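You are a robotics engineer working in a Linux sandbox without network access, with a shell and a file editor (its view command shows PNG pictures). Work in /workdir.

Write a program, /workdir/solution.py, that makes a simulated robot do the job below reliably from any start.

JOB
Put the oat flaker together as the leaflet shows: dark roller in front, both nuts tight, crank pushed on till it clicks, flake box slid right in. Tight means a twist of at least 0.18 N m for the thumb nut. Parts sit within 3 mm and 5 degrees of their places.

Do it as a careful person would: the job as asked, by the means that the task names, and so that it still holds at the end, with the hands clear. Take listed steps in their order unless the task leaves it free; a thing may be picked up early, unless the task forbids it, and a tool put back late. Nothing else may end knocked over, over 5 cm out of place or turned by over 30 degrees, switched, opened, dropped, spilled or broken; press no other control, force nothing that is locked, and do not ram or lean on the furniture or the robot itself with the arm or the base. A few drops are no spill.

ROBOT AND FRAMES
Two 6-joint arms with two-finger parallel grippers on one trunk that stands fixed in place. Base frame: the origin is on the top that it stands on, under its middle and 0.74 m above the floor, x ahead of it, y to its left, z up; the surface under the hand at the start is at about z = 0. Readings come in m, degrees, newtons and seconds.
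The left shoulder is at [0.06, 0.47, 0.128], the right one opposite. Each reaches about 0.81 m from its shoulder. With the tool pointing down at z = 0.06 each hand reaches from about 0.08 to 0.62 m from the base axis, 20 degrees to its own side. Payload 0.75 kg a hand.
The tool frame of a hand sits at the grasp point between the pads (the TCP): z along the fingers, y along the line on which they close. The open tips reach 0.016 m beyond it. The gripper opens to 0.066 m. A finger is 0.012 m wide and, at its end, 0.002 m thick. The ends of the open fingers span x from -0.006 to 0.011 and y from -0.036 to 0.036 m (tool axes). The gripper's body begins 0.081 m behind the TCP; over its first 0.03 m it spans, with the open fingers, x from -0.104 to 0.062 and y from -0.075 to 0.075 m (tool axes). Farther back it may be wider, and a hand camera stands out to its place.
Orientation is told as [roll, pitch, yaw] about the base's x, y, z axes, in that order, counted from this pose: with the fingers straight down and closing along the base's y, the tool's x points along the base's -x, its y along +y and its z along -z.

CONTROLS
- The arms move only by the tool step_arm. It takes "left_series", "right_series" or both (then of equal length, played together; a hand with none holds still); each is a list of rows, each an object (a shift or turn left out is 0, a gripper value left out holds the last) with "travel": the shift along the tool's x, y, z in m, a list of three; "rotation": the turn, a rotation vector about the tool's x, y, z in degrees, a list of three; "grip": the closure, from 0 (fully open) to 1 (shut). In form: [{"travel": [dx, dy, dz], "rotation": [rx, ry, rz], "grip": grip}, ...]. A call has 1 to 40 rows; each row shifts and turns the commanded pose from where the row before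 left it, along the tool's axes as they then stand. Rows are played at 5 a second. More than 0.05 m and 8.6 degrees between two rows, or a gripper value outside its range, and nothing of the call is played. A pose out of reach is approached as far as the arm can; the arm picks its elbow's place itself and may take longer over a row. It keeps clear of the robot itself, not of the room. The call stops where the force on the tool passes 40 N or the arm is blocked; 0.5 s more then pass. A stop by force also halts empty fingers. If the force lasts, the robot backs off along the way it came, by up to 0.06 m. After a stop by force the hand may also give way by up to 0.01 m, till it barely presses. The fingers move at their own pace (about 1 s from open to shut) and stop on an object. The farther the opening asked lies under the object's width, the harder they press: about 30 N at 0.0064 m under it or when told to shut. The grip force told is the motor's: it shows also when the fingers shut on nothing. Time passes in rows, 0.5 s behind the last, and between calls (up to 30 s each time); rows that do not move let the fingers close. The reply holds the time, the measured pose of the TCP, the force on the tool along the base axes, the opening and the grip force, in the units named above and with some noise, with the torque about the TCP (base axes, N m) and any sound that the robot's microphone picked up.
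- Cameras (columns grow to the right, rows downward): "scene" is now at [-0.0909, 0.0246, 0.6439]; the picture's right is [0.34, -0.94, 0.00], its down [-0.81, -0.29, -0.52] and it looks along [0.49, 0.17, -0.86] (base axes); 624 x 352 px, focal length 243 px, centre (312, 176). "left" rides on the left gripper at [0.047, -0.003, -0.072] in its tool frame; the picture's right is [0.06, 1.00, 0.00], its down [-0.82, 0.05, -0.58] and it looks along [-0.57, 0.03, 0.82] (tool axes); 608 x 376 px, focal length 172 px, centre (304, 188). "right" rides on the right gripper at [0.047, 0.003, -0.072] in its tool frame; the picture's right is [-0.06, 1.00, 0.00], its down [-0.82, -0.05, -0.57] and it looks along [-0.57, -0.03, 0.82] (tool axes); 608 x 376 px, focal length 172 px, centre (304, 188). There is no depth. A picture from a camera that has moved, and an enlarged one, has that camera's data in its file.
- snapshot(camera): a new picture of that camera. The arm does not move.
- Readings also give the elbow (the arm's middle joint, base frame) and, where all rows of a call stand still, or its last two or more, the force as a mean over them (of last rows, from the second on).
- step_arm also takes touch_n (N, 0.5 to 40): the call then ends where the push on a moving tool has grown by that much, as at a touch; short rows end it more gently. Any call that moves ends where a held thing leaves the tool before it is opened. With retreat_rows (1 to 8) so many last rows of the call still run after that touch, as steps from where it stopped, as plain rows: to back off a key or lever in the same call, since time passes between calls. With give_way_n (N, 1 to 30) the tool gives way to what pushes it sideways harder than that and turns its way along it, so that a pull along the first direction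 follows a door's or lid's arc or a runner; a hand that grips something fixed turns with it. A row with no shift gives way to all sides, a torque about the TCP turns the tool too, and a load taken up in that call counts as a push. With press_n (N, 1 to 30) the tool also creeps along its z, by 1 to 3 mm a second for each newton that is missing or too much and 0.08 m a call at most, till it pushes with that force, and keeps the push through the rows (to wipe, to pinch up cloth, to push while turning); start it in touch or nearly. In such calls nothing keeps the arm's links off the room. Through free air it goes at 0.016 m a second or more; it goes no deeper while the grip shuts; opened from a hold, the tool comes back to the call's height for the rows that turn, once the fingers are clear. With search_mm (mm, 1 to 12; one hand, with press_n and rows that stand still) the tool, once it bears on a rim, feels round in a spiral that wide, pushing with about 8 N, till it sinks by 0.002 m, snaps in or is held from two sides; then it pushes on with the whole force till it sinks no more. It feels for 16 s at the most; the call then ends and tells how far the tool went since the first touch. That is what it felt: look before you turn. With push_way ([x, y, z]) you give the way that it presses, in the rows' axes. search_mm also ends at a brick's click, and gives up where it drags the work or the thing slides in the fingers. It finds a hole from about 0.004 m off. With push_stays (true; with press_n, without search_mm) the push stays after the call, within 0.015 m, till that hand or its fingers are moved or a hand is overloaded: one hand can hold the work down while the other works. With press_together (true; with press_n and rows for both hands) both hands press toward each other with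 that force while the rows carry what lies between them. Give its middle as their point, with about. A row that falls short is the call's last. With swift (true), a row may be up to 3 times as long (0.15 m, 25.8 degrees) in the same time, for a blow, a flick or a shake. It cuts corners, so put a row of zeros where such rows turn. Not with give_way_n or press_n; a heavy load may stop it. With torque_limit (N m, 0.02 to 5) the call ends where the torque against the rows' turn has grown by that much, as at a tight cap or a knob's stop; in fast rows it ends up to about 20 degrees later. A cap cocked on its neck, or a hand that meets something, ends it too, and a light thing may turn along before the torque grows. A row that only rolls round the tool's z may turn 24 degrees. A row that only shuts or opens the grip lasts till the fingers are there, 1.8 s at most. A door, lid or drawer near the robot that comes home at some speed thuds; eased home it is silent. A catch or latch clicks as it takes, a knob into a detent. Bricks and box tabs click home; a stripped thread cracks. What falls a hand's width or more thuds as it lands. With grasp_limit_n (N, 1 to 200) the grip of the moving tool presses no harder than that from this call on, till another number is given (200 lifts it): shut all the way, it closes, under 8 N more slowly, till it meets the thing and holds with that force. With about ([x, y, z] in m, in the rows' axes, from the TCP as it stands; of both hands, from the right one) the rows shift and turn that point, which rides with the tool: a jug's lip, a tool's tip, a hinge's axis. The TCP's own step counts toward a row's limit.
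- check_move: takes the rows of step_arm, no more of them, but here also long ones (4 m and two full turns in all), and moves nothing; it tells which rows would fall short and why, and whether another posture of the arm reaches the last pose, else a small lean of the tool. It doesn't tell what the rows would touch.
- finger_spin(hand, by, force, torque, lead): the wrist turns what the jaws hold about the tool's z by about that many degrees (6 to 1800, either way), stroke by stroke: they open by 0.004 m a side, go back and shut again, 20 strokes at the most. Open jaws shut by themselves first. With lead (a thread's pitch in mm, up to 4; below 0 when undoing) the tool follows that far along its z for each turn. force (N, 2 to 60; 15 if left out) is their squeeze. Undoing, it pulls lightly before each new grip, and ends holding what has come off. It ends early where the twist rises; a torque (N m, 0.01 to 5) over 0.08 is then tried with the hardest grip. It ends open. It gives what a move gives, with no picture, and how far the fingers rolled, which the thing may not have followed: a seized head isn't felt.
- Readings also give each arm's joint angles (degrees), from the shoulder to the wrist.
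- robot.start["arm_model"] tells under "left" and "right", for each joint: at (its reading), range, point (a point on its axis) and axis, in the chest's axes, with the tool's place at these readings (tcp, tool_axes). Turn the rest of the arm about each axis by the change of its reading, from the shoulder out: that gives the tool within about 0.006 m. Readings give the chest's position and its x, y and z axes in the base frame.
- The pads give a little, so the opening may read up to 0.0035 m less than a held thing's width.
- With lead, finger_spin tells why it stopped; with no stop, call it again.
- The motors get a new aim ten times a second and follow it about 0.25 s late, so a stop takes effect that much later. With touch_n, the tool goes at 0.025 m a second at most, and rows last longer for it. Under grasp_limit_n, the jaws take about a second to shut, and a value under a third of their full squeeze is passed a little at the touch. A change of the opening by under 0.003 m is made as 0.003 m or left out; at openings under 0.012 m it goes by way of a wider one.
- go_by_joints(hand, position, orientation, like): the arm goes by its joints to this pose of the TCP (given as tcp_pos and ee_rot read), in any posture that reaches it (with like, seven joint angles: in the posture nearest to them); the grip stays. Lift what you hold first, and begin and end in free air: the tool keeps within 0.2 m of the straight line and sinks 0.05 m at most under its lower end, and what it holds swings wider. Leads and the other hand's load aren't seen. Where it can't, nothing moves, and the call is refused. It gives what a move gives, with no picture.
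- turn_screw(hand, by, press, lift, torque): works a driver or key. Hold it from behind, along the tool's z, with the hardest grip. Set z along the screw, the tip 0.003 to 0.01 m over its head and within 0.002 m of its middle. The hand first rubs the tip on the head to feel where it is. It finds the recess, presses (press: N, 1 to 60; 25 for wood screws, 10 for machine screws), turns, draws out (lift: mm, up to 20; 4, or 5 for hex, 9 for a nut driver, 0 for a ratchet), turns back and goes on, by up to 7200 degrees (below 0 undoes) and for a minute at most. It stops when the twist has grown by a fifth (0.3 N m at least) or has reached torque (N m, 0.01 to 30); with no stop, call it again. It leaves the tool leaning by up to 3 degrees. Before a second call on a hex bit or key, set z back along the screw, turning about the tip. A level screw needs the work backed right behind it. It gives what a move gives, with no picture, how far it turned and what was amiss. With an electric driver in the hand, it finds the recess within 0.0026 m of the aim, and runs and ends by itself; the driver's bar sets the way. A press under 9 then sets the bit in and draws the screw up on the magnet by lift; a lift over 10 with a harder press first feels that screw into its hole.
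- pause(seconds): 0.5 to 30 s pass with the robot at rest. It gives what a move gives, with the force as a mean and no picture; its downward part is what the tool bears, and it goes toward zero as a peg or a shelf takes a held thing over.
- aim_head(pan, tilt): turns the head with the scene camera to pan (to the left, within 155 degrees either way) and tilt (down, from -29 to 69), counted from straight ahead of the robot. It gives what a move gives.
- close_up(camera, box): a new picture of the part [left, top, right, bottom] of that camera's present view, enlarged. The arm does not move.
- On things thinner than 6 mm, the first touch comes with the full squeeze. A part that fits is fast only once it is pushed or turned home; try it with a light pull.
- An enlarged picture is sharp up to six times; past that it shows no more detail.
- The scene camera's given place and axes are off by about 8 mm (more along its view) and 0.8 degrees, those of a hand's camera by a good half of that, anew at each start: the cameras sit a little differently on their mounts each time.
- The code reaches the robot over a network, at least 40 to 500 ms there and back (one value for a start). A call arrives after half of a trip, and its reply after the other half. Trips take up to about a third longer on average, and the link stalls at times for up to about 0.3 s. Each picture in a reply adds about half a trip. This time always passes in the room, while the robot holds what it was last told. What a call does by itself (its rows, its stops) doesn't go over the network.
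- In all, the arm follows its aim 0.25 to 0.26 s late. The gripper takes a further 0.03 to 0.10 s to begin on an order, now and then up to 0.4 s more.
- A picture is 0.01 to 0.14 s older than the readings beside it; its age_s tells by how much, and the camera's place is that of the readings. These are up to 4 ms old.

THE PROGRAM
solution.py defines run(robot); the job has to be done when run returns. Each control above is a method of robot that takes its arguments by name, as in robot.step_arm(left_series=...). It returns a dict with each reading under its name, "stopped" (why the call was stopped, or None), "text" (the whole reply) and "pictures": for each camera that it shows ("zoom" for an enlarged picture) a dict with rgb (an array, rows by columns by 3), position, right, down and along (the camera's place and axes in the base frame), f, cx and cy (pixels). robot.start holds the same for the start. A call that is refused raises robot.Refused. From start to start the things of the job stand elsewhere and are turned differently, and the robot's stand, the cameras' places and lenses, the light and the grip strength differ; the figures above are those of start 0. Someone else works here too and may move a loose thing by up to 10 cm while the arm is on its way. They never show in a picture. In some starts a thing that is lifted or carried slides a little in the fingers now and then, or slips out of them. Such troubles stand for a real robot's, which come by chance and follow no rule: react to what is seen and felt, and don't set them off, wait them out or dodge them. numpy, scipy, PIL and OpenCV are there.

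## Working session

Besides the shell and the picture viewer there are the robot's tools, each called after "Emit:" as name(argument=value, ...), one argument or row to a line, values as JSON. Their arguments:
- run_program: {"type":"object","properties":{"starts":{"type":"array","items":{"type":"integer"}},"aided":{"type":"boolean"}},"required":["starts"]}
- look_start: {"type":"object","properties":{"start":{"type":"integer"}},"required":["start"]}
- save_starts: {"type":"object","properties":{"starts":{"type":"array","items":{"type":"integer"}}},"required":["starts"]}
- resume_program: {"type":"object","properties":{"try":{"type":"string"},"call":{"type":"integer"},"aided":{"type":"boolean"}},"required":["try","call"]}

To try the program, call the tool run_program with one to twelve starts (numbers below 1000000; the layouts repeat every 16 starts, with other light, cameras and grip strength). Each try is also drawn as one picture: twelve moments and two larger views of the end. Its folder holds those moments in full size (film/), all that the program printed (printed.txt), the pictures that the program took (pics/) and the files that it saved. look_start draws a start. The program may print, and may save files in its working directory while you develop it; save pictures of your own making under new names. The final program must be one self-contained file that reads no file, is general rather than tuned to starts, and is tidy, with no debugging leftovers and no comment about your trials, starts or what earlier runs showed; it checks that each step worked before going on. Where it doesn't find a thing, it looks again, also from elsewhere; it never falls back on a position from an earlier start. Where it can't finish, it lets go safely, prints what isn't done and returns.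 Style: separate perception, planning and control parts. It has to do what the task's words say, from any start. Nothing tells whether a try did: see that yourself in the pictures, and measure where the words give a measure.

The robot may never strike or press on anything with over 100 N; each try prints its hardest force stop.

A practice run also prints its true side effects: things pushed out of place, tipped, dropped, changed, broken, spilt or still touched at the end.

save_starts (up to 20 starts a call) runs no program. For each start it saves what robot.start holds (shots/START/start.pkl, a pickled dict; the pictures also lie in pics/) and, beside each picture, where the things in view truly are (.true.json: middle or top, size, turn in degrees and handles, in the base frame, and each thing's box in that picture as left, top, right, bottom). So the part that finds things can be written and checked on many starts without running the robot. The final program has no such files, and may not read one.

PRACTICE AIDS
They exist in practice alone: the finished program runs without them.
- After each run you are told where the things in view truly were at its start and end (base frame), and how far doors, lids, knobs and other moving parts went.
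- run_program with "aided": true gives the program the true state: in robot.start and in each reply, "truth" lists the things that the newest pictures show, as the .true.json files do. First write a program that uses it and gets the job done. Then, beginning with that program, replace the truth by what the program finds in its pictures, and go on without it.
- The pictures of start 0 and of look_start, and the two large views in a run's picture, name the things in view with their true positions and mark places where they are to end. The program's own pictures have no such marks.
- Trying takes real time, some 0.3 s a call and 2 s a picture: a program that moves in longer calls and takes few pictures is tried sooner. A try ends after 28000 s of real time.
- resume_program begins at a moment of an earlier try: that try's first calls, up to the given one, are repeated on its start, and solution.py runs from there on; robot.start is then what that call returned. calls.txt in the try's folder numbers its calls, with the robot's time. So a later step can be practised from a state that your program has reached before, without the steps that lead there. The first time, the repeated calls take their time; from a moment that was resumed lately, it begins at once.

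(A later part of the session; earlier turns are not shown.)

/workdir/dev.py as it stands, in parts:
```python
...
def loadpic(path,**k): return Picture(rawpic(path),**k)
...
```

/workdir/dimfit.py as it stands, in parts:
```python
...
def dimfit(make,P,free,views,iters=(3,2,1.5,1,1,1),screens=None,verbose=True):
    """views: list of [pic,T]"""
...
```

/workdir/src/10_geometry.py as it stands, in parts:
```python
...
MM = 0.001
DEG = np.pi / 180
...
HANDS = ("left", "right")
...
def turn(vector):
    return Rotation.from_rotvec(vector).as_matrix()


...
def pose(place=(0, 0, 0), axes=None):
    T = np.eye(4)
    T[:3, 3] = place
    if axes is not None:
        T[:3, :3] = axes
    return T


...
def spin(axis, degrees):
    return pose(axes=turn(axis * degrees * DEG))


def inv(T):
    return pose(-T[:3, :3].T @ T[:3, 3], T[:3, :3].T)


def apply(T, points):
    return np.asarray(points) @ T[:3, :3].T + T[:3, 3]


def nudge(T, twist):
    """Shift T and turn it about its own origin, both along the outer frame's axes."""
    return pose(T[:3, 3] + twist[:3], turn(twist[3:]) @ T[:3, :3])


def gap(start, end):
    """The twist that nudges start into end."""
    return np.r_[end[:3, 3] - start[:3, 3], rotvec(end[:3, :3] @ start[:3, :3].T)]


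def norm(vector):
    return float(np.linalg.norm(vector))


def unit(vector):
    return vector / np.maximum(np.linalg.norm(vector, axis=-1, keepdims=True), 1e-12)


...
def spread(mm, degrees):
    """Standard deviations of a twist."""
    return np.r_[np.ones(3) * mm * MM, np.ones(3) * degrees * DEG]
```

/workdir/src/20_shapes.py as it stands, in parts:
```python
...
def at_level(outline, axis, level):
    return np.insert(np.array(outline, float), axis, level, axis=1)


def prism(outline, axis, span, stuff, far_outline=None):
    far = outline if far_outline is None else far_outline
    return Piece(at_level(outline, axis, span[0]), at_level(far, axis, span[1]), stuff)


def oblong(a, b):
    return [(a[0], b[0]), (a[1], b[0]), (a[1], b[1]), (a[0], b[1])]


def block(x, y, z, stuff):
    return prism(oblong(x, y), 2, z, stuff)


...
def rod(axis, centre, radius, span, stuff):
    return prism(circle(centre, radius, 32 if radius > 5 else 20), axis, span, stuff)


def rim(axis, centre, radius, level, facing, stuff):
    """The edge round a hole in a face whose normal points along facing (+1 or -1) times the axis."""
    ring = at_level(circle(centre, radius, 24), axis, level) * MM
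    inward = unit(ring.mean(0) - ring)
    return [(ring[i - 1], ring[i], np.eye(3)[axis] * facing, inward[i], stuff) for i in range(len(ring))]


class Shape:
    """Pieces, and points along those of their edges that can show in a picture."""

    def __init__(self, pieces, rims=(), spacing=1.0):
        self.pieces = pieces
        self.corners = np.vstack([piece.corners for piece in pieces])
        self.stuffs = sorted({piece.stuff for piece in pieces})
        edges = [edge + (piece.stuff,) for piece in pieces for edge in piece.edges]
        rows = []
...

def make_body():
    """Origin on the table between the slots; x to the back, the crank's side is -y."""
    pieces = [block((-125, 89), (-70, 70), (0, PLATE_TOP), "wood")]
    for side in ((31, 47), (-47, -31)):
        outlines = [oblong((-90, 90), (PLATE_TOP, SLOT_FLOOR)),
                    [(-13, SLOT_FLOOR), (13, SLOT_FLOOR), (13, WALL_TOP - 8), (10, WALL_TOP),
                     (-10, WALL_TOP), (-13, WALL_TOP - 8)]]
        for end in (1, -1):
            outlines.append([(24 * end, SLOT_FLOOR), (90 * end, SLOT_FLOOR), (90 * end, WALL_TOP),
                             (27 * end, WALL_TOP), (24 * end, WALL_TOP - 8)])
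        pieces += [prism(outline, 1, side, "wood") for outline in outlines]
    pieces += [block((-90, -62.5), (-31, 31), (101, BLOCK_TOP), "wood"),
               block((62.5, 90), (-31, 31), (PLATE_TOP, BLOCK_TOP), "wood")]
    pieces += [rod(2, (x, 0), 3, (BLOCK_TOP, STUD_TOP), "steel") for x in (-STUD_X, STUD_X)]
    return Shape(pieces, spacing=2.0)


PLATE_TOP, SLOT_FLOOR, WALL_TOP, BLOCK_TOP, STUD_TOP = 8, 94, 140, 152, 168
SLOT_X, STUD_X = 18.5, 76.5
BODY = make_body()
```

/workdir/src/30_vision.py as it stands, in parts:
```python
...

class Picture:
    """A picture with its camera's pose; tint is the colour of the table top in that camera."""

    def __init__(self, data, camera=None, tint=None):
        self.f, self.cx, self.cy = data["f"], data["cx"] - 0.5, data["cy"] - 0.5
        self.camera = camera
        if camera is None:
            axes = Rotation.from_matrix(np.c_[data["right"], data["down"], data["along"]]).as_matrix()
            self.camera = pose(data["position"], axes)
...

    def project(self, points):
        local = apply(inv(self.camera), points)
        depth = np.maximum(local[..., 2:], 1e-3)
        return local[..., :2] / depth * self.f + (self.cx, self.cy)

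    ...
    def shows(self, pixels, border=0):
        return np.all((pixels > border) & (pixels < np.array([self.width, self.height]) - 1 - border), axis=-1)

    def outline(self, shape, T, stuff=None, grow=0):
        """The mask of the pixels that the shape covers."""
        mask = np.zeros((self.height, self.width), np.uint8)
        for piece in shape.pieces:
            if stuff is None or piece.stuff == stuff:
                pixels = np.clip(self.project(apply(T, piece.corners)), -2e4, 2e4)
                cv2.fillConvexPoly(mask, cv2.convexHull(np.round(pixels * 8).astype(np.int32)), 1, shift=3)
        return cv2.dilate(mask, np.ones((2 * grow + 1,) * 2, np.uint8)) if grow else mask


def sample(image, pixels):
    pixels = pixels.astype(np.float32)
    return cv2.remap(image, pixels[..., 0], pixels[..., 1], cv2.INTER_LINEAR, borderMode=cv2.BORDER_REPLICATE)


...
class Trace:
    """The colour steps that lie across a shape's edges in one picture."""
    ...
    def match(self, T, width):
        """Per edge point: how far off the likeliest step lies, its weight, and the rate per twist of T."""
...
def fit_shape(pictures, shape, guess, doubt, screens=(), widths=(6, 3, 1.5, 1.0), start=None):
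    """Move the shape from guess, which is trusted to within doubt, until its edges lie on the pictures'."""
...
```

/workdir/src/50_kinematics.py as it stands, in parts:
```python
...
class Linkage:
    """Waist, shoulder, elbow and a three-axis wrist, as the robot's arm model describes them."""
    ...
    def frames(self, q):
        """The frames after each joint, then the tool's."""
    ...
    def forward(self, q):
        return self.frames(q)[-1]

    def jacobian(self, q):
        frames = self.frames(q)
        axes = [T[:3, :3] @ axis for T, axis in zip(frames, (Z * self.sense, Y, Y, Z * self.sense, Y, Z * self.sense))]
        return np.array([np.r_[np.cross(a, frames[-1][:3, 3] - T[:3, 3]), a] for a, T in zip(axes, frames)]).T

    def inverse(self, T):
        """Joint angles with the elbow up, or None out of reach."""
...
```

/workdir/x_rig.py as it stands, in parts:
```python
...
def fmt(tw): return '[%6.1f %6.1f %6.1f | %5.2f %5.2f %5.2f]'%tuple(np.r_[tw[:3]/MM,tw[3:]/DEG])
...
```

View /workdir/tmp/a.png

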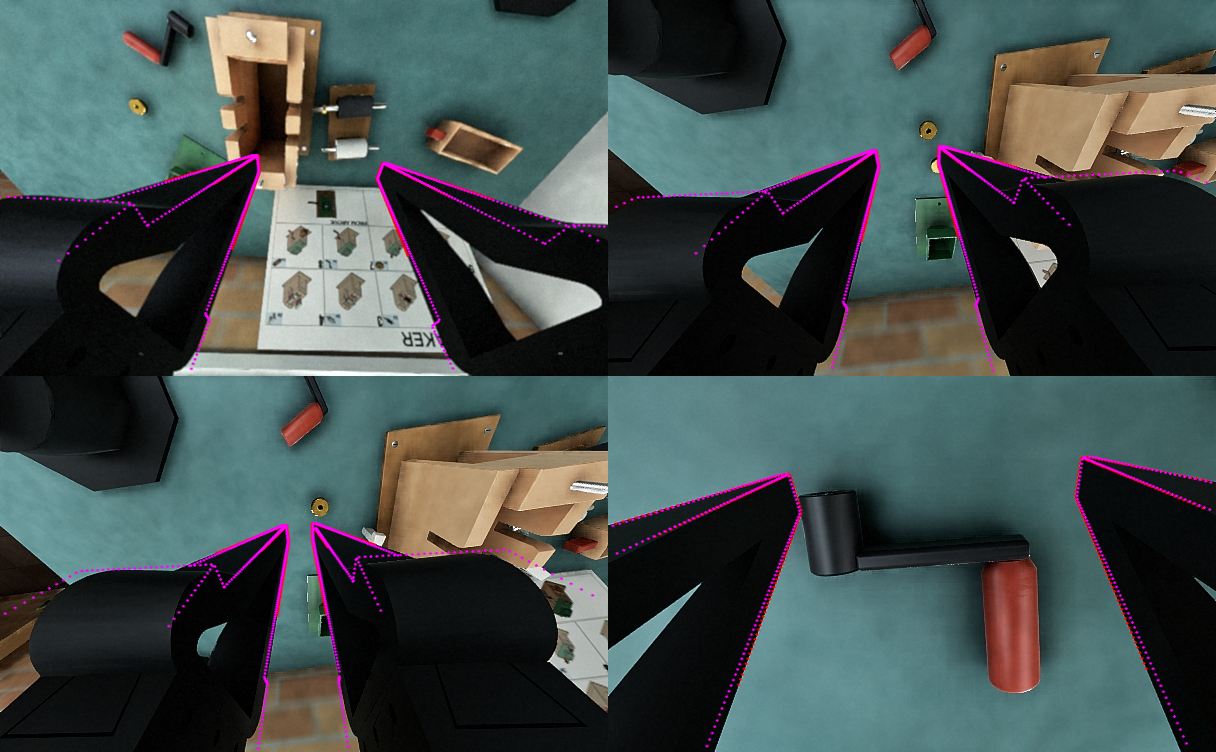

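```bash
cd /workdir; python3 - <<'EOF'
s=open('src/20_shapes.py').read()
s=s[:s.index('def make_body')]
s=s.replace('''class Shape:''','''def opening(half_x, half_y, level, stuff):
    """The edge round an oblong opening in a top face."""
    ring = at_level(oblong((-half_x, half_x), (-half_y, half_y)), 2, level) * MM
    return [(ring[i - 1], ring[i], Z, unit(ring.mean(0) - (ring[i - 1] + ring[i]) / 2), stuff) for i in range(4)]


class Shape:''')
s+='''PLATE_TOP, SLOT_FLOOR, WALL_TOP, BLOCK_TOP, STUD_TOP = 8, 94, 140, 152, 168
SLOT_X, WALL_Y, STUD_X = 18.6, 39, 76
AXLE_Z, SHAFT_END, LID, NUT_HEIGHT = SLOT_FLOOR + 4.5, 73, 4, 14


def make_body():
    """Origin on the table between the slots; x to the back, the crank's side is -y."""
    pieces = [block((-125, 89), (-70, 70), (0, PLATE_TOP), "wood")]
    for side in ((31, 47), (-47, -31)):
        outlines = [oblong((-90, 90), (PLATE_TOP, SLOT_FLOOR)),
                    [(-13, SLOT_FLOOR), (13, SLOT_FLOOR), (13, WALL_TOP - 8), (10, WALL_TOP),
                     (-10, WALL_TOP), (-13, WALL_TOP - 8)]]
        for end in (1, -1):
            outlines.append([(24.2 * end, SLOT_FLOOR), (90 * end, SLOT_FLOOR), (90 * end, WALL_TOP),
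                             (27.2 * end, WALL_TOP), (24.2 * end, WALL_TOP - 8)])
        pieces += [prism(outline, 1, side, "wood") for outline in outlines]
    pieces += [block((-90, -62), (-31, 31), (101, BLOCK_TOP), "wood"),
               block((62, 90), (-31, 31), (PLATE_TOP, BLOCK_TOP), "wood")]
    pieces += [rod(2, (x, 0), 3, (BLOCK_TOP, STUD_TOP), "steel") for x in (-STUD_X, STUD_X)]
    return Shape(pieces, spacing=2.0)


def make_roller(stuff, drives):
    """Origin in the middle of the drum, the shaft along y; the crank's end is -y."""
    pieces = [rod(1, (0, 0), 18, (-29, 29), stuff), rod(1, (0, 0), 4.5, (-SHAFT_END if drives else -56, 56), "steel")]
    return Shape(pieces + ([rod(1, (0, 0), 8.3, (-55.8, -50), "brass")] if drives else []))


def make_keeper():
    """Origin between the feet, the bar along x."""
    pieces = [block((-30, 30), (-8, 8), (37, 48), "white")]
    for x in (-SLOT_X, SLOT_X):
        leg = [(x - 5, 37), (x - 5, 3.5), (x - 3.8, 0), (x + 3.8, 0), (x + 5, 3.5), (x + 5, 37)]
        pieces.append(prism(leg, 1, (-8, 8), "white"))
    return Shape(pieces)


def make_hopper():
    """Origin under the middle of the lid, the holes along x."""
    mouth = oblong((-36, 36), (-28, 28))
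    pieces = [block((-90, 90), (-47, 47), (0, LID), "green"), prism(mouth, 2, (30, 56), "green"),
              prism(oblong((-14, 14), (-14, 14)), 2, (LID, 30), "green", mouth)]
    holes = [edge for x in (-STUD_X, STUD_X) for edge in rim(2, (x, 0), 3.45, LID, 1, "green")]
    return Shape(pieces, holes + opening(33, 25, 56, "green"), spacing=1.5)


def make_nut():
    """Origin in the middle of the lower face."""
    return Shape([rod(2, (0, 0), 12.5, (0, NUT_HEIGHT), "brass")], rim(2, (0, 0), 3.2, NUT_HEIGHT, 1, "brass"))


def make_crank():
    """Origin in the mouth of the socket, which faces +y; the arm runs along x."""
    return Shape([rod(1, (0, 0), 9.8, (-28, 0), "black"), block((0, 68.5), (-27.5, -22.5), (-6.7, 6.7), "black"),
                  rod(1, (62, 0), 10.1, (-77.5, -27.5), "red")])


def make_box():
    """Origin under the middle of the tray; the knob is at -x."""
    return Shape([block((-75, 75), (-29, 29), (0, 43.5), "wood"), block((-103, -75), (-8, 8), (16, 35), "red")],
                 opening(70.2, 24.2, 43.5, "wood"), spacing=1.5)


FINGER_TIP, PAD_X = 15.5, 4.0


def make_fingers(width, whole=True):
    """Both fingers in the tool's frame, or just their straight front parts."""
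    back = -48 if whole else -25
    tip, slope = np.array([-0.8, 9.0, 0.15, 1.75]), np.array([-0.347, 0.211, 0.093, 0.412])
    pieces = []
    for side in (1, -1):
        ends = [oblong(v[:2], side * (width / MM / 2 + v[2:])) for v in (tip + slope * (FINGER_TIP - back), tip)]
        pieces.append(prism(ends[0], 2, (back, FINGER_TIP), "black", ends[1]))
        if whole:
            pieces.append(block((-25, 28), side * (width / MM / 2 + np.array([6, 31])), (-81, -45), "black"))
    return Shape(pieces, spacing=20.0 if whole else 1.0)


BODY, KEEPER, HOPPER, NUT, CRANK, BOX = make_body(), make_keeper(), make_hopper(), make_nut(), make_crank(), make_box()
DARK_ROLLER, PALE_ROLLER = make_roller("black", True), make_roller("white", False)
'''
open('src/20_shapes.py','w').write(s)

s=open('src/30_vision.py').read()
a=s.index('class Picture'); b=s.index('    def project')
s=s[:a]+'''HUES = {"wood": (-63, -26, 0.13), "brass": (-105, -64, 0.28), "red": (-24, 12, 0.38), "green": (-163, -115, 0.25)}


class Picture:
    """A picture with its camera's pose; tint is the table top's colour in that camera."""

    def __init__(self, data, camera=None, tint=None):
        self.f, self.cx, self.cy = data["f"], data["cx"] - 0.5, data["cy"] - 0.5
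        self.camera = camera
        if camera is None:
            axes = Rotation.from_matrix(np.c_[data["right"], data["down"], data["along"]]).as_matrix()
            self.camera = pose(data["position"], axes)
        self.rgb = np.asarray(data["rgb"], np.float32)
        self.height, self.width = self.rgb.shape[:2]
        self.smooth = cv2.GaussianBlur(self.rgb, (0, 0), 0.7)
        self.tone = np.log(self.smooth + 25)
        self.valid = np.ones((self.height, self.width), bool)
        self.tint = self.table_colour() if tint is None else tint

    def chroma(self):
        level = np.log(self.smooth + 8)
        return level[..., 0] - level[..., 1], level[..., 2] - level[..., 1], self.smooth[..., 1]

    def table_colour(self):
        red, blue, green = self.chroma()
        top = (red < -0.2) & (blue > -0.17) & (green > 50)
        return np.median([red[top], blue[top], green[top]], axis=1) if top.sum() > 500 else np.array([-0.37, 0, 110])

    def mask(self, stuff):
        """The pixels that have this stuff's colour, with the table top as the measure of the light."""
        red, blue, green = self.chroma()
        red, blue, light = red - self.tint[0] - 0.35, blue - self.tint[1] + 0.025, green / self.tint[2]
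        hue, depth = np.arctan2(blue, red) / DEG, np.hypot(red, blue)
        if stuff in HUES:
            low, high, least = HUES[stuff]
            return (hue > low) & (hue < high) & (depth > least) & (self.smooth.max(2) > 14)
        if stuff == "black":
            return (light < 0.25) | (light < 0.7) & (depth < 0.22)
        return (light > 0.75) & (depth < 0.17)

    def towards(self, point, radius, size):
        """What a camera at the same place would see that has a ball round point fill a square picture."""
        sight = point - self.camera[:3, 3]
        right = unit(np.cross(self.camera[:3, 1], sight))
        axes = np.c_[right, np.cross(unit(sight), right), unit(sight)]
        f = size / 2 * norm(sight) / radius
        grid = np.stack(np.meshgrid(*[(np.arange(size) + 0.5 - size / 2) / f] * 2) + (np.ones((size, size)),), axis=2)
        pixels = self.project(self.camera[:3, 3] + grid @ axes.T)
        source = cv2.GaussianBlur(self.rgb, (0, 0), 0.35 * self.f / f) if self.f > 1.5 * f else self.rgb
        view = Picture(dict(rgb=sample(source, pixels), f=f, cx=size / 2, cy=size / 2),
                       pose(self.camera[:3, 3], axes), self.tint)
        view.valid = self.shows(pixels)
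        return view

'''+s[b:]
s=s.replace('''                pixels = np.clip(self.project(apply(T, piece.corners)), -2e4, 2e4)
                cv2.fillConvexPoly''','''                corners = apply(T, piece.corners)
                if np.max((corners - self.camera[:3, 3]) @ self.camera[:3, 2]) < 0:
                    continue
                pixels = np.clip(self.project(corners), -2e4, 2e4)
                cv2.fillConvexPoly''')
s+='''

def match_outline(view, shape, poses, screens, slack):
    """Slide the shape's coloured outline, in each of the poses, up to slack pixels over the view.

    Gives (score, pose, pixel shift) for each pose, the best first. A score of 1 means that all of the outline
    has the right colour and nothing round it has."""
    clear = view.valid.copy()
    for other, place, _ in screens:
        clear &= view.outline(other, place, grow=1) == 0
    stuffs = [stuff for stuff in shape.stuffs if stuff != "steel"]
    votes = {stuff: np.pad((view.mask(stuff) & clear).astype(np.float32), slack) for stuff in stuffs}
    unseen = np.pad((~clear).astype(np.float32), slack, constant_values=1)
    results = []
    for T in poses:
        whole = view.outline(shape, T)
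        total, shares = 0, 0
        for stuff in stuffs:
            inner = view.outline(shape, T, stuff)
            ring = cv2.dilate(inner, np.ones((9, 9), np.uint8)) & ~whole
            if inner.sum() < 8:
                continue
            weights = (inner / inner.sum() - ring / max(ring.sum(), 1)).astype(np.float32)
            hidden = cv2.matchTemplate(unseen, (inner / inner.sum()).astype(np.float32), cv2.TM_CCORR)
            share = np.sqrt(inner.sum())
            total += share * cv2.matchTemplate(votes[stuff], weights, cv2.TM_CCORR) / np.sqrt(np.maximum(1 - hidden, 0.2))
            shares += share
        if shares:
            _, score, _, where = cv2.minMaxLoc(total / shares)
            results.append((score, T, np.array(where) - slack))
    return sorted(results, key=lambda result: -result[0])


def swing(view, pixels):
    """The turn about the camera that moves the middle of the view by so many pixels."""
    return view.camera @ pose(axes=turn(np.array([-pixels[1], pixels[0], 0]) / view.f)) @ inv(view.camera)


def catch_body(picture, guess, screens):
    """The body's pose in a picture whose camera may be turned by several degrees from where it is read."""
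    view = picture.towards(apply(guess, [0, 0, 0.08]), 0.2, 120)
    rolls = [view.camera @ spin(Z, roll) @ inv(view.camera) @ guess for roll in range(-9, 10, 3)]
    fits = []
    for _, T, pixels in match_outline(view, BODY, rolls, screens, 18)[:3]:
        fits.append(fit_shape([picture], BODY, swing(view, pixels) @ T, spread(15, 5), screens, (8, 6, 4, 3, 2, 1.5, 1, 1)))
    return max(fits, key=lambda fit: fit.support)
'''
open('src/30_vision.py','w').write(s)
EOF
cat > t7.py <<'EOF'
from dimfit import *
MOUNT={'left':pose(np.array([47.4,-2.9,-71.6])*MM,turn(np.array([-28.07,-26.46,83.60])*DEG)),'right':pose(np.array([47.4,2.9,-71.6])*MM,turn(np.array([-26.85,-28.54,90.19])*DEG))}
B=pose([0.265,-0.044,0]); F=make_fingers(.066); Fs=make_fingers(.066,False)
data=[]; ims=[]; mounts={}
for run in ('004','006'):
  log=pickle.load(open(f'runs/{run}_start9/log.pkl','rb'))
  if run=='004': continue
  for n,k,r,c in log:
    if 'left_tcp_pos' in r: last=r
    if n=='snapshot' and k['camera']!='scene':
        h=k['camera']; d=r['pictures'][h]
        if last[h+'_width']<0.06: continue
        if h not in mounts:
            f=fit_shape([Picture(d,MOUNT[h])],Fs,np.eye(4),spread(4,.01),widths=(8,6,4,2,1,1)); mounts[h]=inv(f.pose)@MOUNT[h]; print(h,fmt(gap(np.eye(4),f.pose)),f.support)
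        Tr=Picture(d).camera@inv(MOUNT[h]); p=Picture(d,Tr@mounts[h]); scr=[(F,Tr,2*MM)]
        if not p.shows(p.project(apply(B,[0,0,.08]))): continue
        f=catch_body(p,B,scr); Tt=B@inv(f.pose)@Tr
        print(h,Tr[:3,3].round(2),np.round(last[h+'_joint angles']),fmt(gap(Tr,Tt)),'%.2f %d'%(f.support,f.count))
        data.append(dict(h=h,Tr=Tr,Tt=Tt,fit=f,p=p,scr=scr,last=last,cmd=c[h]))
for d in data: d.pop('scr')
pickle.dump((data,mounts),open('tmp/d6.pkl','wb'))
EOF
python3 t7.py
```

```text
right [   3.5   -1.7   -1.2 |  0.00  0.00  0.00] 0.7266949152542372
right [ 0.2  -0.25  0.2 ] [ 58. -18.   0. 114.  -0.  84.  58.] [ -14.1   13.2    0.4 |  4.00  1.27 -3.81] 0.92 398
right [ 0.2  -0.25  0.2 ] [ 30. -17.   0. 122.  38.  87. -22.] [  -4.6   13.5    4.9 |  2.35  1.11 -4.90] 0.92 819
right [ 0.09 -0.21  0.07] [ 83. -10.   0. 132.  -1.  57.  -6.] [ -17.5   12.4    1.4 |  2.77  2.81 -4.87] 0.86 434
right [ 0.3  -0.2   0.09] [ 48.   6.   0. 110.  -0.  64. -21.] [  16.9    9.9   -5.8 | -5.52 -0.03 10.57] 0.74 233
right [ 0.45 -0.16  0.14] [ 38.  29.   0.  65.  -0.  86. -51.] [  -4.4   39.5   30.7 |  5.10 -3.66  3.55] 0.64 262
right [ 0.3  -0.2   0.26] [ 48.   2.   0.  80.  -0.  98. -42.] [ -10.9   14.3    1.1 |  3.55  1.23 -2.88] 0.91 705
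right [ 0.27 -0.02  0.22] [ 66.  30.   0.  49.  -1. 102. -24.] [ -12.6   12.4    1.0 |  3.58  2.10 -2.85] 0.95 688
right [ 0.27 -0.02  0.2 ] [ 62.  16.   0.  74.   9.  74. -29.] [ -11.0   12.6    5.5 |  3.56  2.65 -3.57] 0.94 527
right [ 0.26 -0.05  0.22] [64. 24.  0. 59. -0. 98. 19.] [ -11.7   12.3    0.6 |  3.72  2.04 -3.02] 0.92 652
right [ 0.29 -0.04  0.22] [ 62.  27.   0.  53.  -1. 100.  61.] [ -11.0   11.2    0.5 |  3.84  1.61 -2.86] 0.97 752
right [ 0.2  -0.04  0.2 ] [72. 20.  0. 67. -1. 95. 71.] [ -13.1   11.9    0.9 |  3.58  2.09 -3.22] 0.91 786
right [ 0.29 -0.05  0.22] [ 62.  26.   0.  54.  -1.  99. 106.] [ -11.1   10.4    1.0 |  3.82  1.69 -2.87] 0.97 725
right [ 0.27 -0.07  0.21] [ 63.  20.   0.  67.  -1.  95. 138.] [ -12.2   10.8    0.8 |  3.67  1.55 -3.19] 0.94 692
right [ 0.27 -0.07  0.24] [ 63.  35.   0.  37.  -2. 125.  91.] [ -11.0    7.4   -1.8 |  4.57  1.02 -2.43] 0.91 689
right [ 0.27 -0.07  0.23] [ 53.  21.   0.  64.  23. 100.  26.] [  -9.7   12.5    4.4 |  3.07  1.82 -3.91] 0.96 674
right [ 0.31 -0.31  0.23] [ 33. -13.   0. 103.   0.  87. -50.] [  -7.5   14.0    1.1 |  3.98  0.41 -3.00] 0.93 569
right [ 0.14 -0.23  0.09] [ 74. -15.   0. 134.  -3.  57.  -6.] [ -15.5   12.9   -2.3 |  4.13  2.49 -4.46] 0.98 533
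left [  -4.0   -0.9    1.0 |  0.00  0.00 -0.00] 0.809322033898305
left [0.34 0.28 0.11] [ 35.  -0.   0. 113.  -0.  67. -45.] [  -9.0    6.4    9.4 |  2.93 -1.53 -2.56] 0.98 370
left [0.25 0.1  0.12] [ 63.  13.   0.  93.  -1.  73. -17.] [  -3.2    2.6   -4.4 |  0.63  0.59 -3.85] 0.74 553
left [0.25 0.15 0.25] [ 60.   4.   0.  81.  -1.  97. -30.] [  -3.4    3.2   -2.9 |  0.62 -1.08 -3.12] 0.93 831
left [ 0.26 -0.02  0.22] [ 65.  26.   0.  56.   5.  85. -25.] [  -4.2    2.9   -2.8 |  0.53 -1.77 -2.93] 0.96 738
left [ 0.27 -0.06  0.22] [ 65.  28.   0.  56.   9.  75. -25.] [  -4.8    2.9   -3.0 |  0.41 -2.33 -2.66] 0.96 779
left [ 0.27 -0.    0.2 ] [68. 28.  0. 56. -5. 89. 23.] [  -3.9    3.1   -2.6 |  0.77 -1.25 -3.10] 0.94 723
left [0.29 0.02 0.22] [ 63.  34.   0.  42.  -1. 105.  63.] [  -3.2    3.3   -2.3 |  0.63 -0.76 -2.92] 0.96 760
left [0.2  0.02 0.2 ] [73. 26.  0. 58. -1. 98. 72.] [  -3.5    3.9   -3.4 |  0.19 -0.86 -3.07] 0.97 692
left [0.25 0.02 0.22] [ 68.  28.   0.  52.  -1. 100. 112.] [  -4.4    4.3   -2.5 |  0.25 -1.02 -2.89] 0.97 694
```

```bash
cd /workdir; cat > t8.py <<'EOF'
from dimfit import *
data,mounts=pickle.load(open('tmp/d6.pkl','rb'))
data=[d for d in data if d['fit'].support>0.85]
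F=make_fingers(.066)
def m_body(T=8,Zs=94,Hw=140,Hb=152,Hs=168,S=18.6,w=5.6,wc=8.6,ch=8,Px0=-125,Px1=89,Py=70,A=90,Wi=31,Wo=47,B=62,Zb=101,Sx=76,sr=3):
    pieces = [block((Px0,Px1), (-Py,Py), (0, T), "wood")]
    for side in ((Wi, Wo), (-Wo, -Wi)):
        outlines = [oblong((-A, A), (T, Zs)),[(w-S, Zs), (S-w, Zs), (S-w, Hw - ch), (S-wc, Hw),(wc-S, Hw), (w-S, Hw - ch)]]
        for end in (1, -1):
            outlines.append([((S+w) * end, Zs), (A * end, Zs), (A * end, Hw),((S+wc) * end, Hw), ((S+w) * end, Hw - ch)])
        pieces += [prism(outline, 1, side, "wood") for outline in outlines]
    pieces += [block((-A, -B), (-Wi, Wi), (Zb, Hb), "wood"),block((B, A), (-Wi, Wi), (T, Hb), "wood")]
    pieces += [rod(2, (x, 0), sr, (Hb, Hs), "steel") for x in (-Sx, Sx)]
    return pieces,[]
views=[[d['p'],d['fit'].pose,[(F,d['Tr'],2*MM)]] for d in data]
for f in ['004_start9/pics/035_zoom','004_start9/pics/039_zoom','004_start9/pics/052_zoom','004_start9/pics/055_zoom','004_start9/pics/059_zoom','003_start9/pics/011_zoom','006_start9/pics/109_zoom']:
    p=loadpic('runs/'+f+'.png'); r=catch_body(p,pose([0.265,-0.044,0]),[]); print(f,'%.2f'%r.support,fmt(gap(np.eye(4),r.pose))); views.append([p,r.pose])
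P=dict(T=8,Zs=94,Hw=140,Hb=152,Hs=168,S=18.6,w=5.6,wc=8.6,ch=8,Px0=-125,Px1=89,Py=70,A=90,Wi=31,Wo=47,B=62,Zb=101,Sx=76,sr=3)
P,sh=dimfit(m_body,P,[k for k in P if k not in('A','Hw')],views,iters=(1.5,1,.8,.7))
# distortion / centre
num=np.zeros((4,4)); g=np.zeros(4)
for v in views[:len(data)]:
    tr=Trace(v[0],sh,v[1],v[2],4); miss,w,rate=tr.match(v[1],.8); xy=(tr.pixels-(v[0].cx,v[0].cy))/v[0].f; r2=(xy**2).sum(1)
    J=np.c_[(tr.across*xy).sum(1)*r2*v[0].f,(tr.across*xy).sum(1)*v[0].f,tr.across]
    K=np.linalg.solve(rate.T@(rate*w[:,None]),rate.T@(J*w[:,None])); Jr=J-rate@K
    num+=Jr.T@(Jr*w[:,None]); g+=Jr.T@(w*miss)
print('k1,f,cx,cy',np.linalg.solve(num,g),np.sqrt(np.diag(np.linalg.inv(num)))*.5)
for d,v in zip(data,views): d['Tt']=pose([0.265,-0.044,0])@inv(v[1])@d['Tr']
pickle.dump((data,mounts),open('tmp/d6b.pkl','wb'))
EOF
python3 t8.py 2>&1 | sed 's/np.float64//g'
cat > t9.py <<'EOF'
from dev import *
data,mounts=pickle.load(open('tmp/d6b.pkl','rb'))
s=pickle.load(open('shots/9/start.pkl','rb'))
def model(k,q,x,use):
    p=dict(zip(['j','base','tool','g'],np.split(x,[6,12,18])))
    fr=k.frames(q); J=k.jacobian(q)
    # gravity torque shapes
    tau=np.zeros(6)
    for m,P,n in ((0.8,(fr[1][:3,3]+fr[2][:3,3])/2,2),(0.7,(fr[2][:3,3]+fr[4][:3,3])/2,3),(1.0,fr[4][:3,3]+0.08*fr[6][:3,2],6)):
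        for j in range(n): tau[j]+=J[3:,j]@np.cross(P-fr[j][:3,3],-Z*9.8*m)
    T=k.forward(q+p['j']*DEG*('j' in use)+p['g']*tau*DEG*('g' in use))
    if 't' in use: T=T@nudge(np.eye(4),p['tool']*spread(1,1))
    if 'b' in use: T=pose(k.shoulder)@nudge(np.eye(4),p['base']*spread(1,1))@pose(-k.shoulder)@T
    if 'w' in use: T=nudge(np.eye(4),p['base']*spread(1,1)*[1,1,1,0,0,1])@T
    return T
for h in HANDS:
    k=Linkage(s,h); D=[d for d in data if d['h']==h]; Q=[k.inverse(d['Tr']) for d in D]
    for use in ('jw','jwt','jwg','jbtg'):
        f=lambda x:np.r_[np.concatenate([gap(model(k,q,x,use),d['Tt'])/spread(1,.3) for q,d in zip(Q,D)]),x/5]
        r=least_squares(f,np.zeros(24),loss='soft_l1'); R=r.fun[:-24].reshape(-1,6)*spread(1,.3)
        print(h,use,fmt(R.std(0)),r.x.round(1))
    for d,e in zip(D,R): print('  ',fmt(e),((k.inverse(d['Tr'])-k.inverse(d['cmd']))/DEG).round(1))
EOF
python3 t9.py
```

```text
004_start9/pics/035_zoom 0.91 [ 265.4  -50.9    1.6 | -0.27  1.16  2.69]
004_start9/pics/039_zoom 0.91 [ 267.5  -51.2    1.9 | -0.34  1.00  2.71]
004_start9/pics/052_zoom 0.84 [ 283.1  -76.0   -4.5 | -3.80 -1.86  3.10]
004_start9/pics/055_zoom 0.85 [ 288.4  -71.0    2.3 | -3.62 -2.29  3.26]
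004_start9/pics/059_zoom 0.74 [ 280.2  -71.7   -4.5 | -3.70 -1.80  3.76]
003_start9/pics/011_zoom 0.91 [ 270.9  -42.5    1.1 |  0.83 -0.05  0.40]
006_start9/pics/109_zoom 0.94 [ 270.9  -42.5    1.3 |  0.82 -0.04  0.38]
T=6.02(0.14) Zs=93.11(0.14) Hb=152.00(0.05) Hs=167.93(0.15) S=18.52(0.02) w=5.56(0.02) wc=8.39(0.03) ch=5.94(0.16) Px0=-124.86(0.08) Px1=90.63(0.15) Py=70.05(0.05) Wi=30.93(0.02) Wo=47.02(0.02) B=62.17(0.03) Zb=100.05(0.17) Sx=76.18(0.06) sr=2.92(0.03) [(0.93), (0.91), (0.86), (0.93), (0.96), (0.97), (0.92), (0.97), (0.92), (0.97), (0.93), (0.92), (0.98), (0.93), (0.98), (0.97), (0.92), (0.96), (0.95), (0.94), (0.96), (0.98), (0.96), (0.92), (0.92), (0.85), (0.88), (0.76), (0.92), (0.95)]
k1,f,cx,cy [-0.0001  0.0014  0.0495 -0.0181] [0.0004 0.0006 0.0631 0.1051]
left jw [   0.7    0.8    3.5 |  0.70  0.31  0.35] [ 1.   0.1  0.7 -1.3 -0.9 -3.2 -0.1  1.1  2.2  0.   0.   1.1  0.   0.   0.   0.   0.   0.   0.   0.   0.   0.   0.   0. ]
left jwt [   0.4    0.3    3.5 |  0.62  0.22  0.38] [ 1.2  0.2  1.2 -1.3 -1.6 -1.5 -0.   2.9  2.8 -0.  -0.   1.2 -1.4  0.4 -2.  -0.1  0.3  1.5  0.   0.   0.   0.   0.   0. ]
left jwg [   0.6    0.8    3.2 |  0.75  0.23  0.36] [ 1.  -1.   0.6 -1.3 -0.9 -3.1 -0.2  0.5  1.5  0.  -0.   0.9 -0.  -0.   0.  -0.   0.  -0.  -0.   0.1  0.2 -0.7 -0.6  0. ]
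left jbtg [   0.9    0.3    1.9 |  0.43  0.20  0.26] [ 0.  -3.   2.2 -0.6 -1.6 -1.5 -5.3  3.1 -0.1  2.4  0.1 -0.  -1.2  0.3 -5.   0.2  0.3  1.5  0.   0.1 -0.1 -1.1 -1.8  0. ]
   [  -1.0   -0.6    5.7 |  1.20  0.35  0.72] [ 0.1 -0.3 -0.1 -0.6 -0.1  0.6]
   [   2.3    0.0   -0.5 | -0.17 -0.04 -0.03] [ 0.5  1.4  0.2 -0.9  0.1  0.8]
   [   0.1    0.4   -0.1 | -0.11 -0.12 -0.12] [ 0.3 -0.1  0.6 -1.2  0.5 -0. ]
   [  -0.4   -0.0   -0.2 | -0.07 -0.06 -0.12] [ 0.2 -0.2  0.4 -1.2  0.7  0.5]
   [  -0.2    0.0   -0.1 | -0.10 -0.15  0.03] [ 0.4  1.7  0.3 -1.  -0.1  0.1]
   [   0.4    0.4    0.0 |  0.07  0.22 -0.01] [ 0.6  0.3 -0.2 -1.   0.3 -0.1]
   [  -0.3   -0.3   -0.2 | -0.08 -0.27 -0.06] [ 0.2  2.3 -0.4 -0.9  0.4 -0.1]
   [   0.0    0.2   -0.1 | -0.12  0.14  0.05] [ 0.4 -0.   0.2 -0.8  0.  -0.2]
right jw [   0.6    1.2    1.0 |  0.41  0.23  0.15] [ 0.6 -0.  -0.1  3.2 -2.3  2.4 -0.6  4.2 -0.3  0.   0.  -1.5  0.   0.   0.   0.   0.   0.   0.   0.   0.   0.   0.   0. ]
right jwt [   0.5    0.6    1.0 |  0.39  0.11  0.11] [ 0.7  0.   0.   3.1 -2.5  1.2 -0.6  3.7  2.4  0.   0.  -1.6 -1.2 -0.1  1.7 -0.3  0.   1.2  0.   0.   0.   0.   0.   0. ]
right jwg [   0.5    1.1    0.9 |  0.43  0.22  0.15] [ 0.6  0.4  0.3  3.2 -2.3  2.4 -0.6  4.  -0.1 -0.  -0.  -1.6  0.   0.  -0.  -0.   0.  -0.   0.  -0.  -0.1 -0.3  0.   0. ]
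right jbtg [   0.4    0.5    0.9 |  0.39  0.11  0.11] [ -0.4   0.1   0.4   3.1  -2.3   1.2 -13.8   1.9   2.8  -0.2   0.2  -0.4  -1.1  -0.1   2.1  -0.3  -0.    1.2   0.   -0.   -0.2   0.2   0.1   0. ]
   [  -1.4   -0.2    0.8 | -0.18 -0.18 -0.14] [ 0.1  0.   0.  -0.4  0.3  0.3]
   [   0.1    0.0    0.1 |  0.02  0.02  0.10] [ 0.3 -0.7  0.7 -0.5 -0.6  0.2]
   [  -0.5   -0.2    0.8 | -0.14  0.11 -0.01] [-0.  -0.6 -0.1 -0.9  0.4  0.6]
   [  -0.3    0.9    0.5 | -0.27  0.00  0.06] [ 0.1  1.5 -0.7 -0.5  0.1 -0. ]
   [  -0.0   -0.0   -0.1 |  0.09 -0.09 -0.11] [ 0.2 -0.1  0.5 -0.7 -0.   0. ]
   [  -0.0   -0.2   -0.1 | -0.08 -0.04 -0.05] [ 0.3  1.7  0.  -1.   0.2  0.7]
   [   0.3   -0.1   -0.3 |  0.07  0.05 -0.06] [ 0.1 -0.3  0.6 -0.5 -0.1  0.1]
   [   0.3    0.2   -0.4 | -0.20  0.05 -0.05] [ 0.3  0.1 -0.1 -0.7  0.3 -0.3]
   [   0.1    0.4   -0.0 |  0.01 -0.13 -0.01] [-0.1  2.  -0.  -0.7  0.2 -0.3]
   [   0.1    0.0    0.2 |  0.02  0.09  0.03] [ 0.4 -0.4  1.  -0.7 -0.4 -0.2]
   [   0.3    0.3    0.1 |  0.00  0.04 -0.02] [ 0.1  1.9 -0.3 -0.7  0.3 -0.1]
   [  -0.2   -1.6    0.1 |  1.07  0.11 -0.15] [ -0.5  -7.6  14.5   1.1 -10.1   8.8]
   [   0.1   -0.1    0.1 |  0.09 -0.06 -0.07] [ 0.1 -4.1  9.7 -1.7 -9.5  4.1]
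   [   0.3    0.4   -0.4 |  0.04  0.16  0.22] [ 1.4 -7.4 10.8  0.5 -6.   9.2]
   [   0.2   -0.4   -3.4 |  1.06 -0.21  0.23] [ 6.7  2.5  1.  -3.  -6.7 15.9]
```

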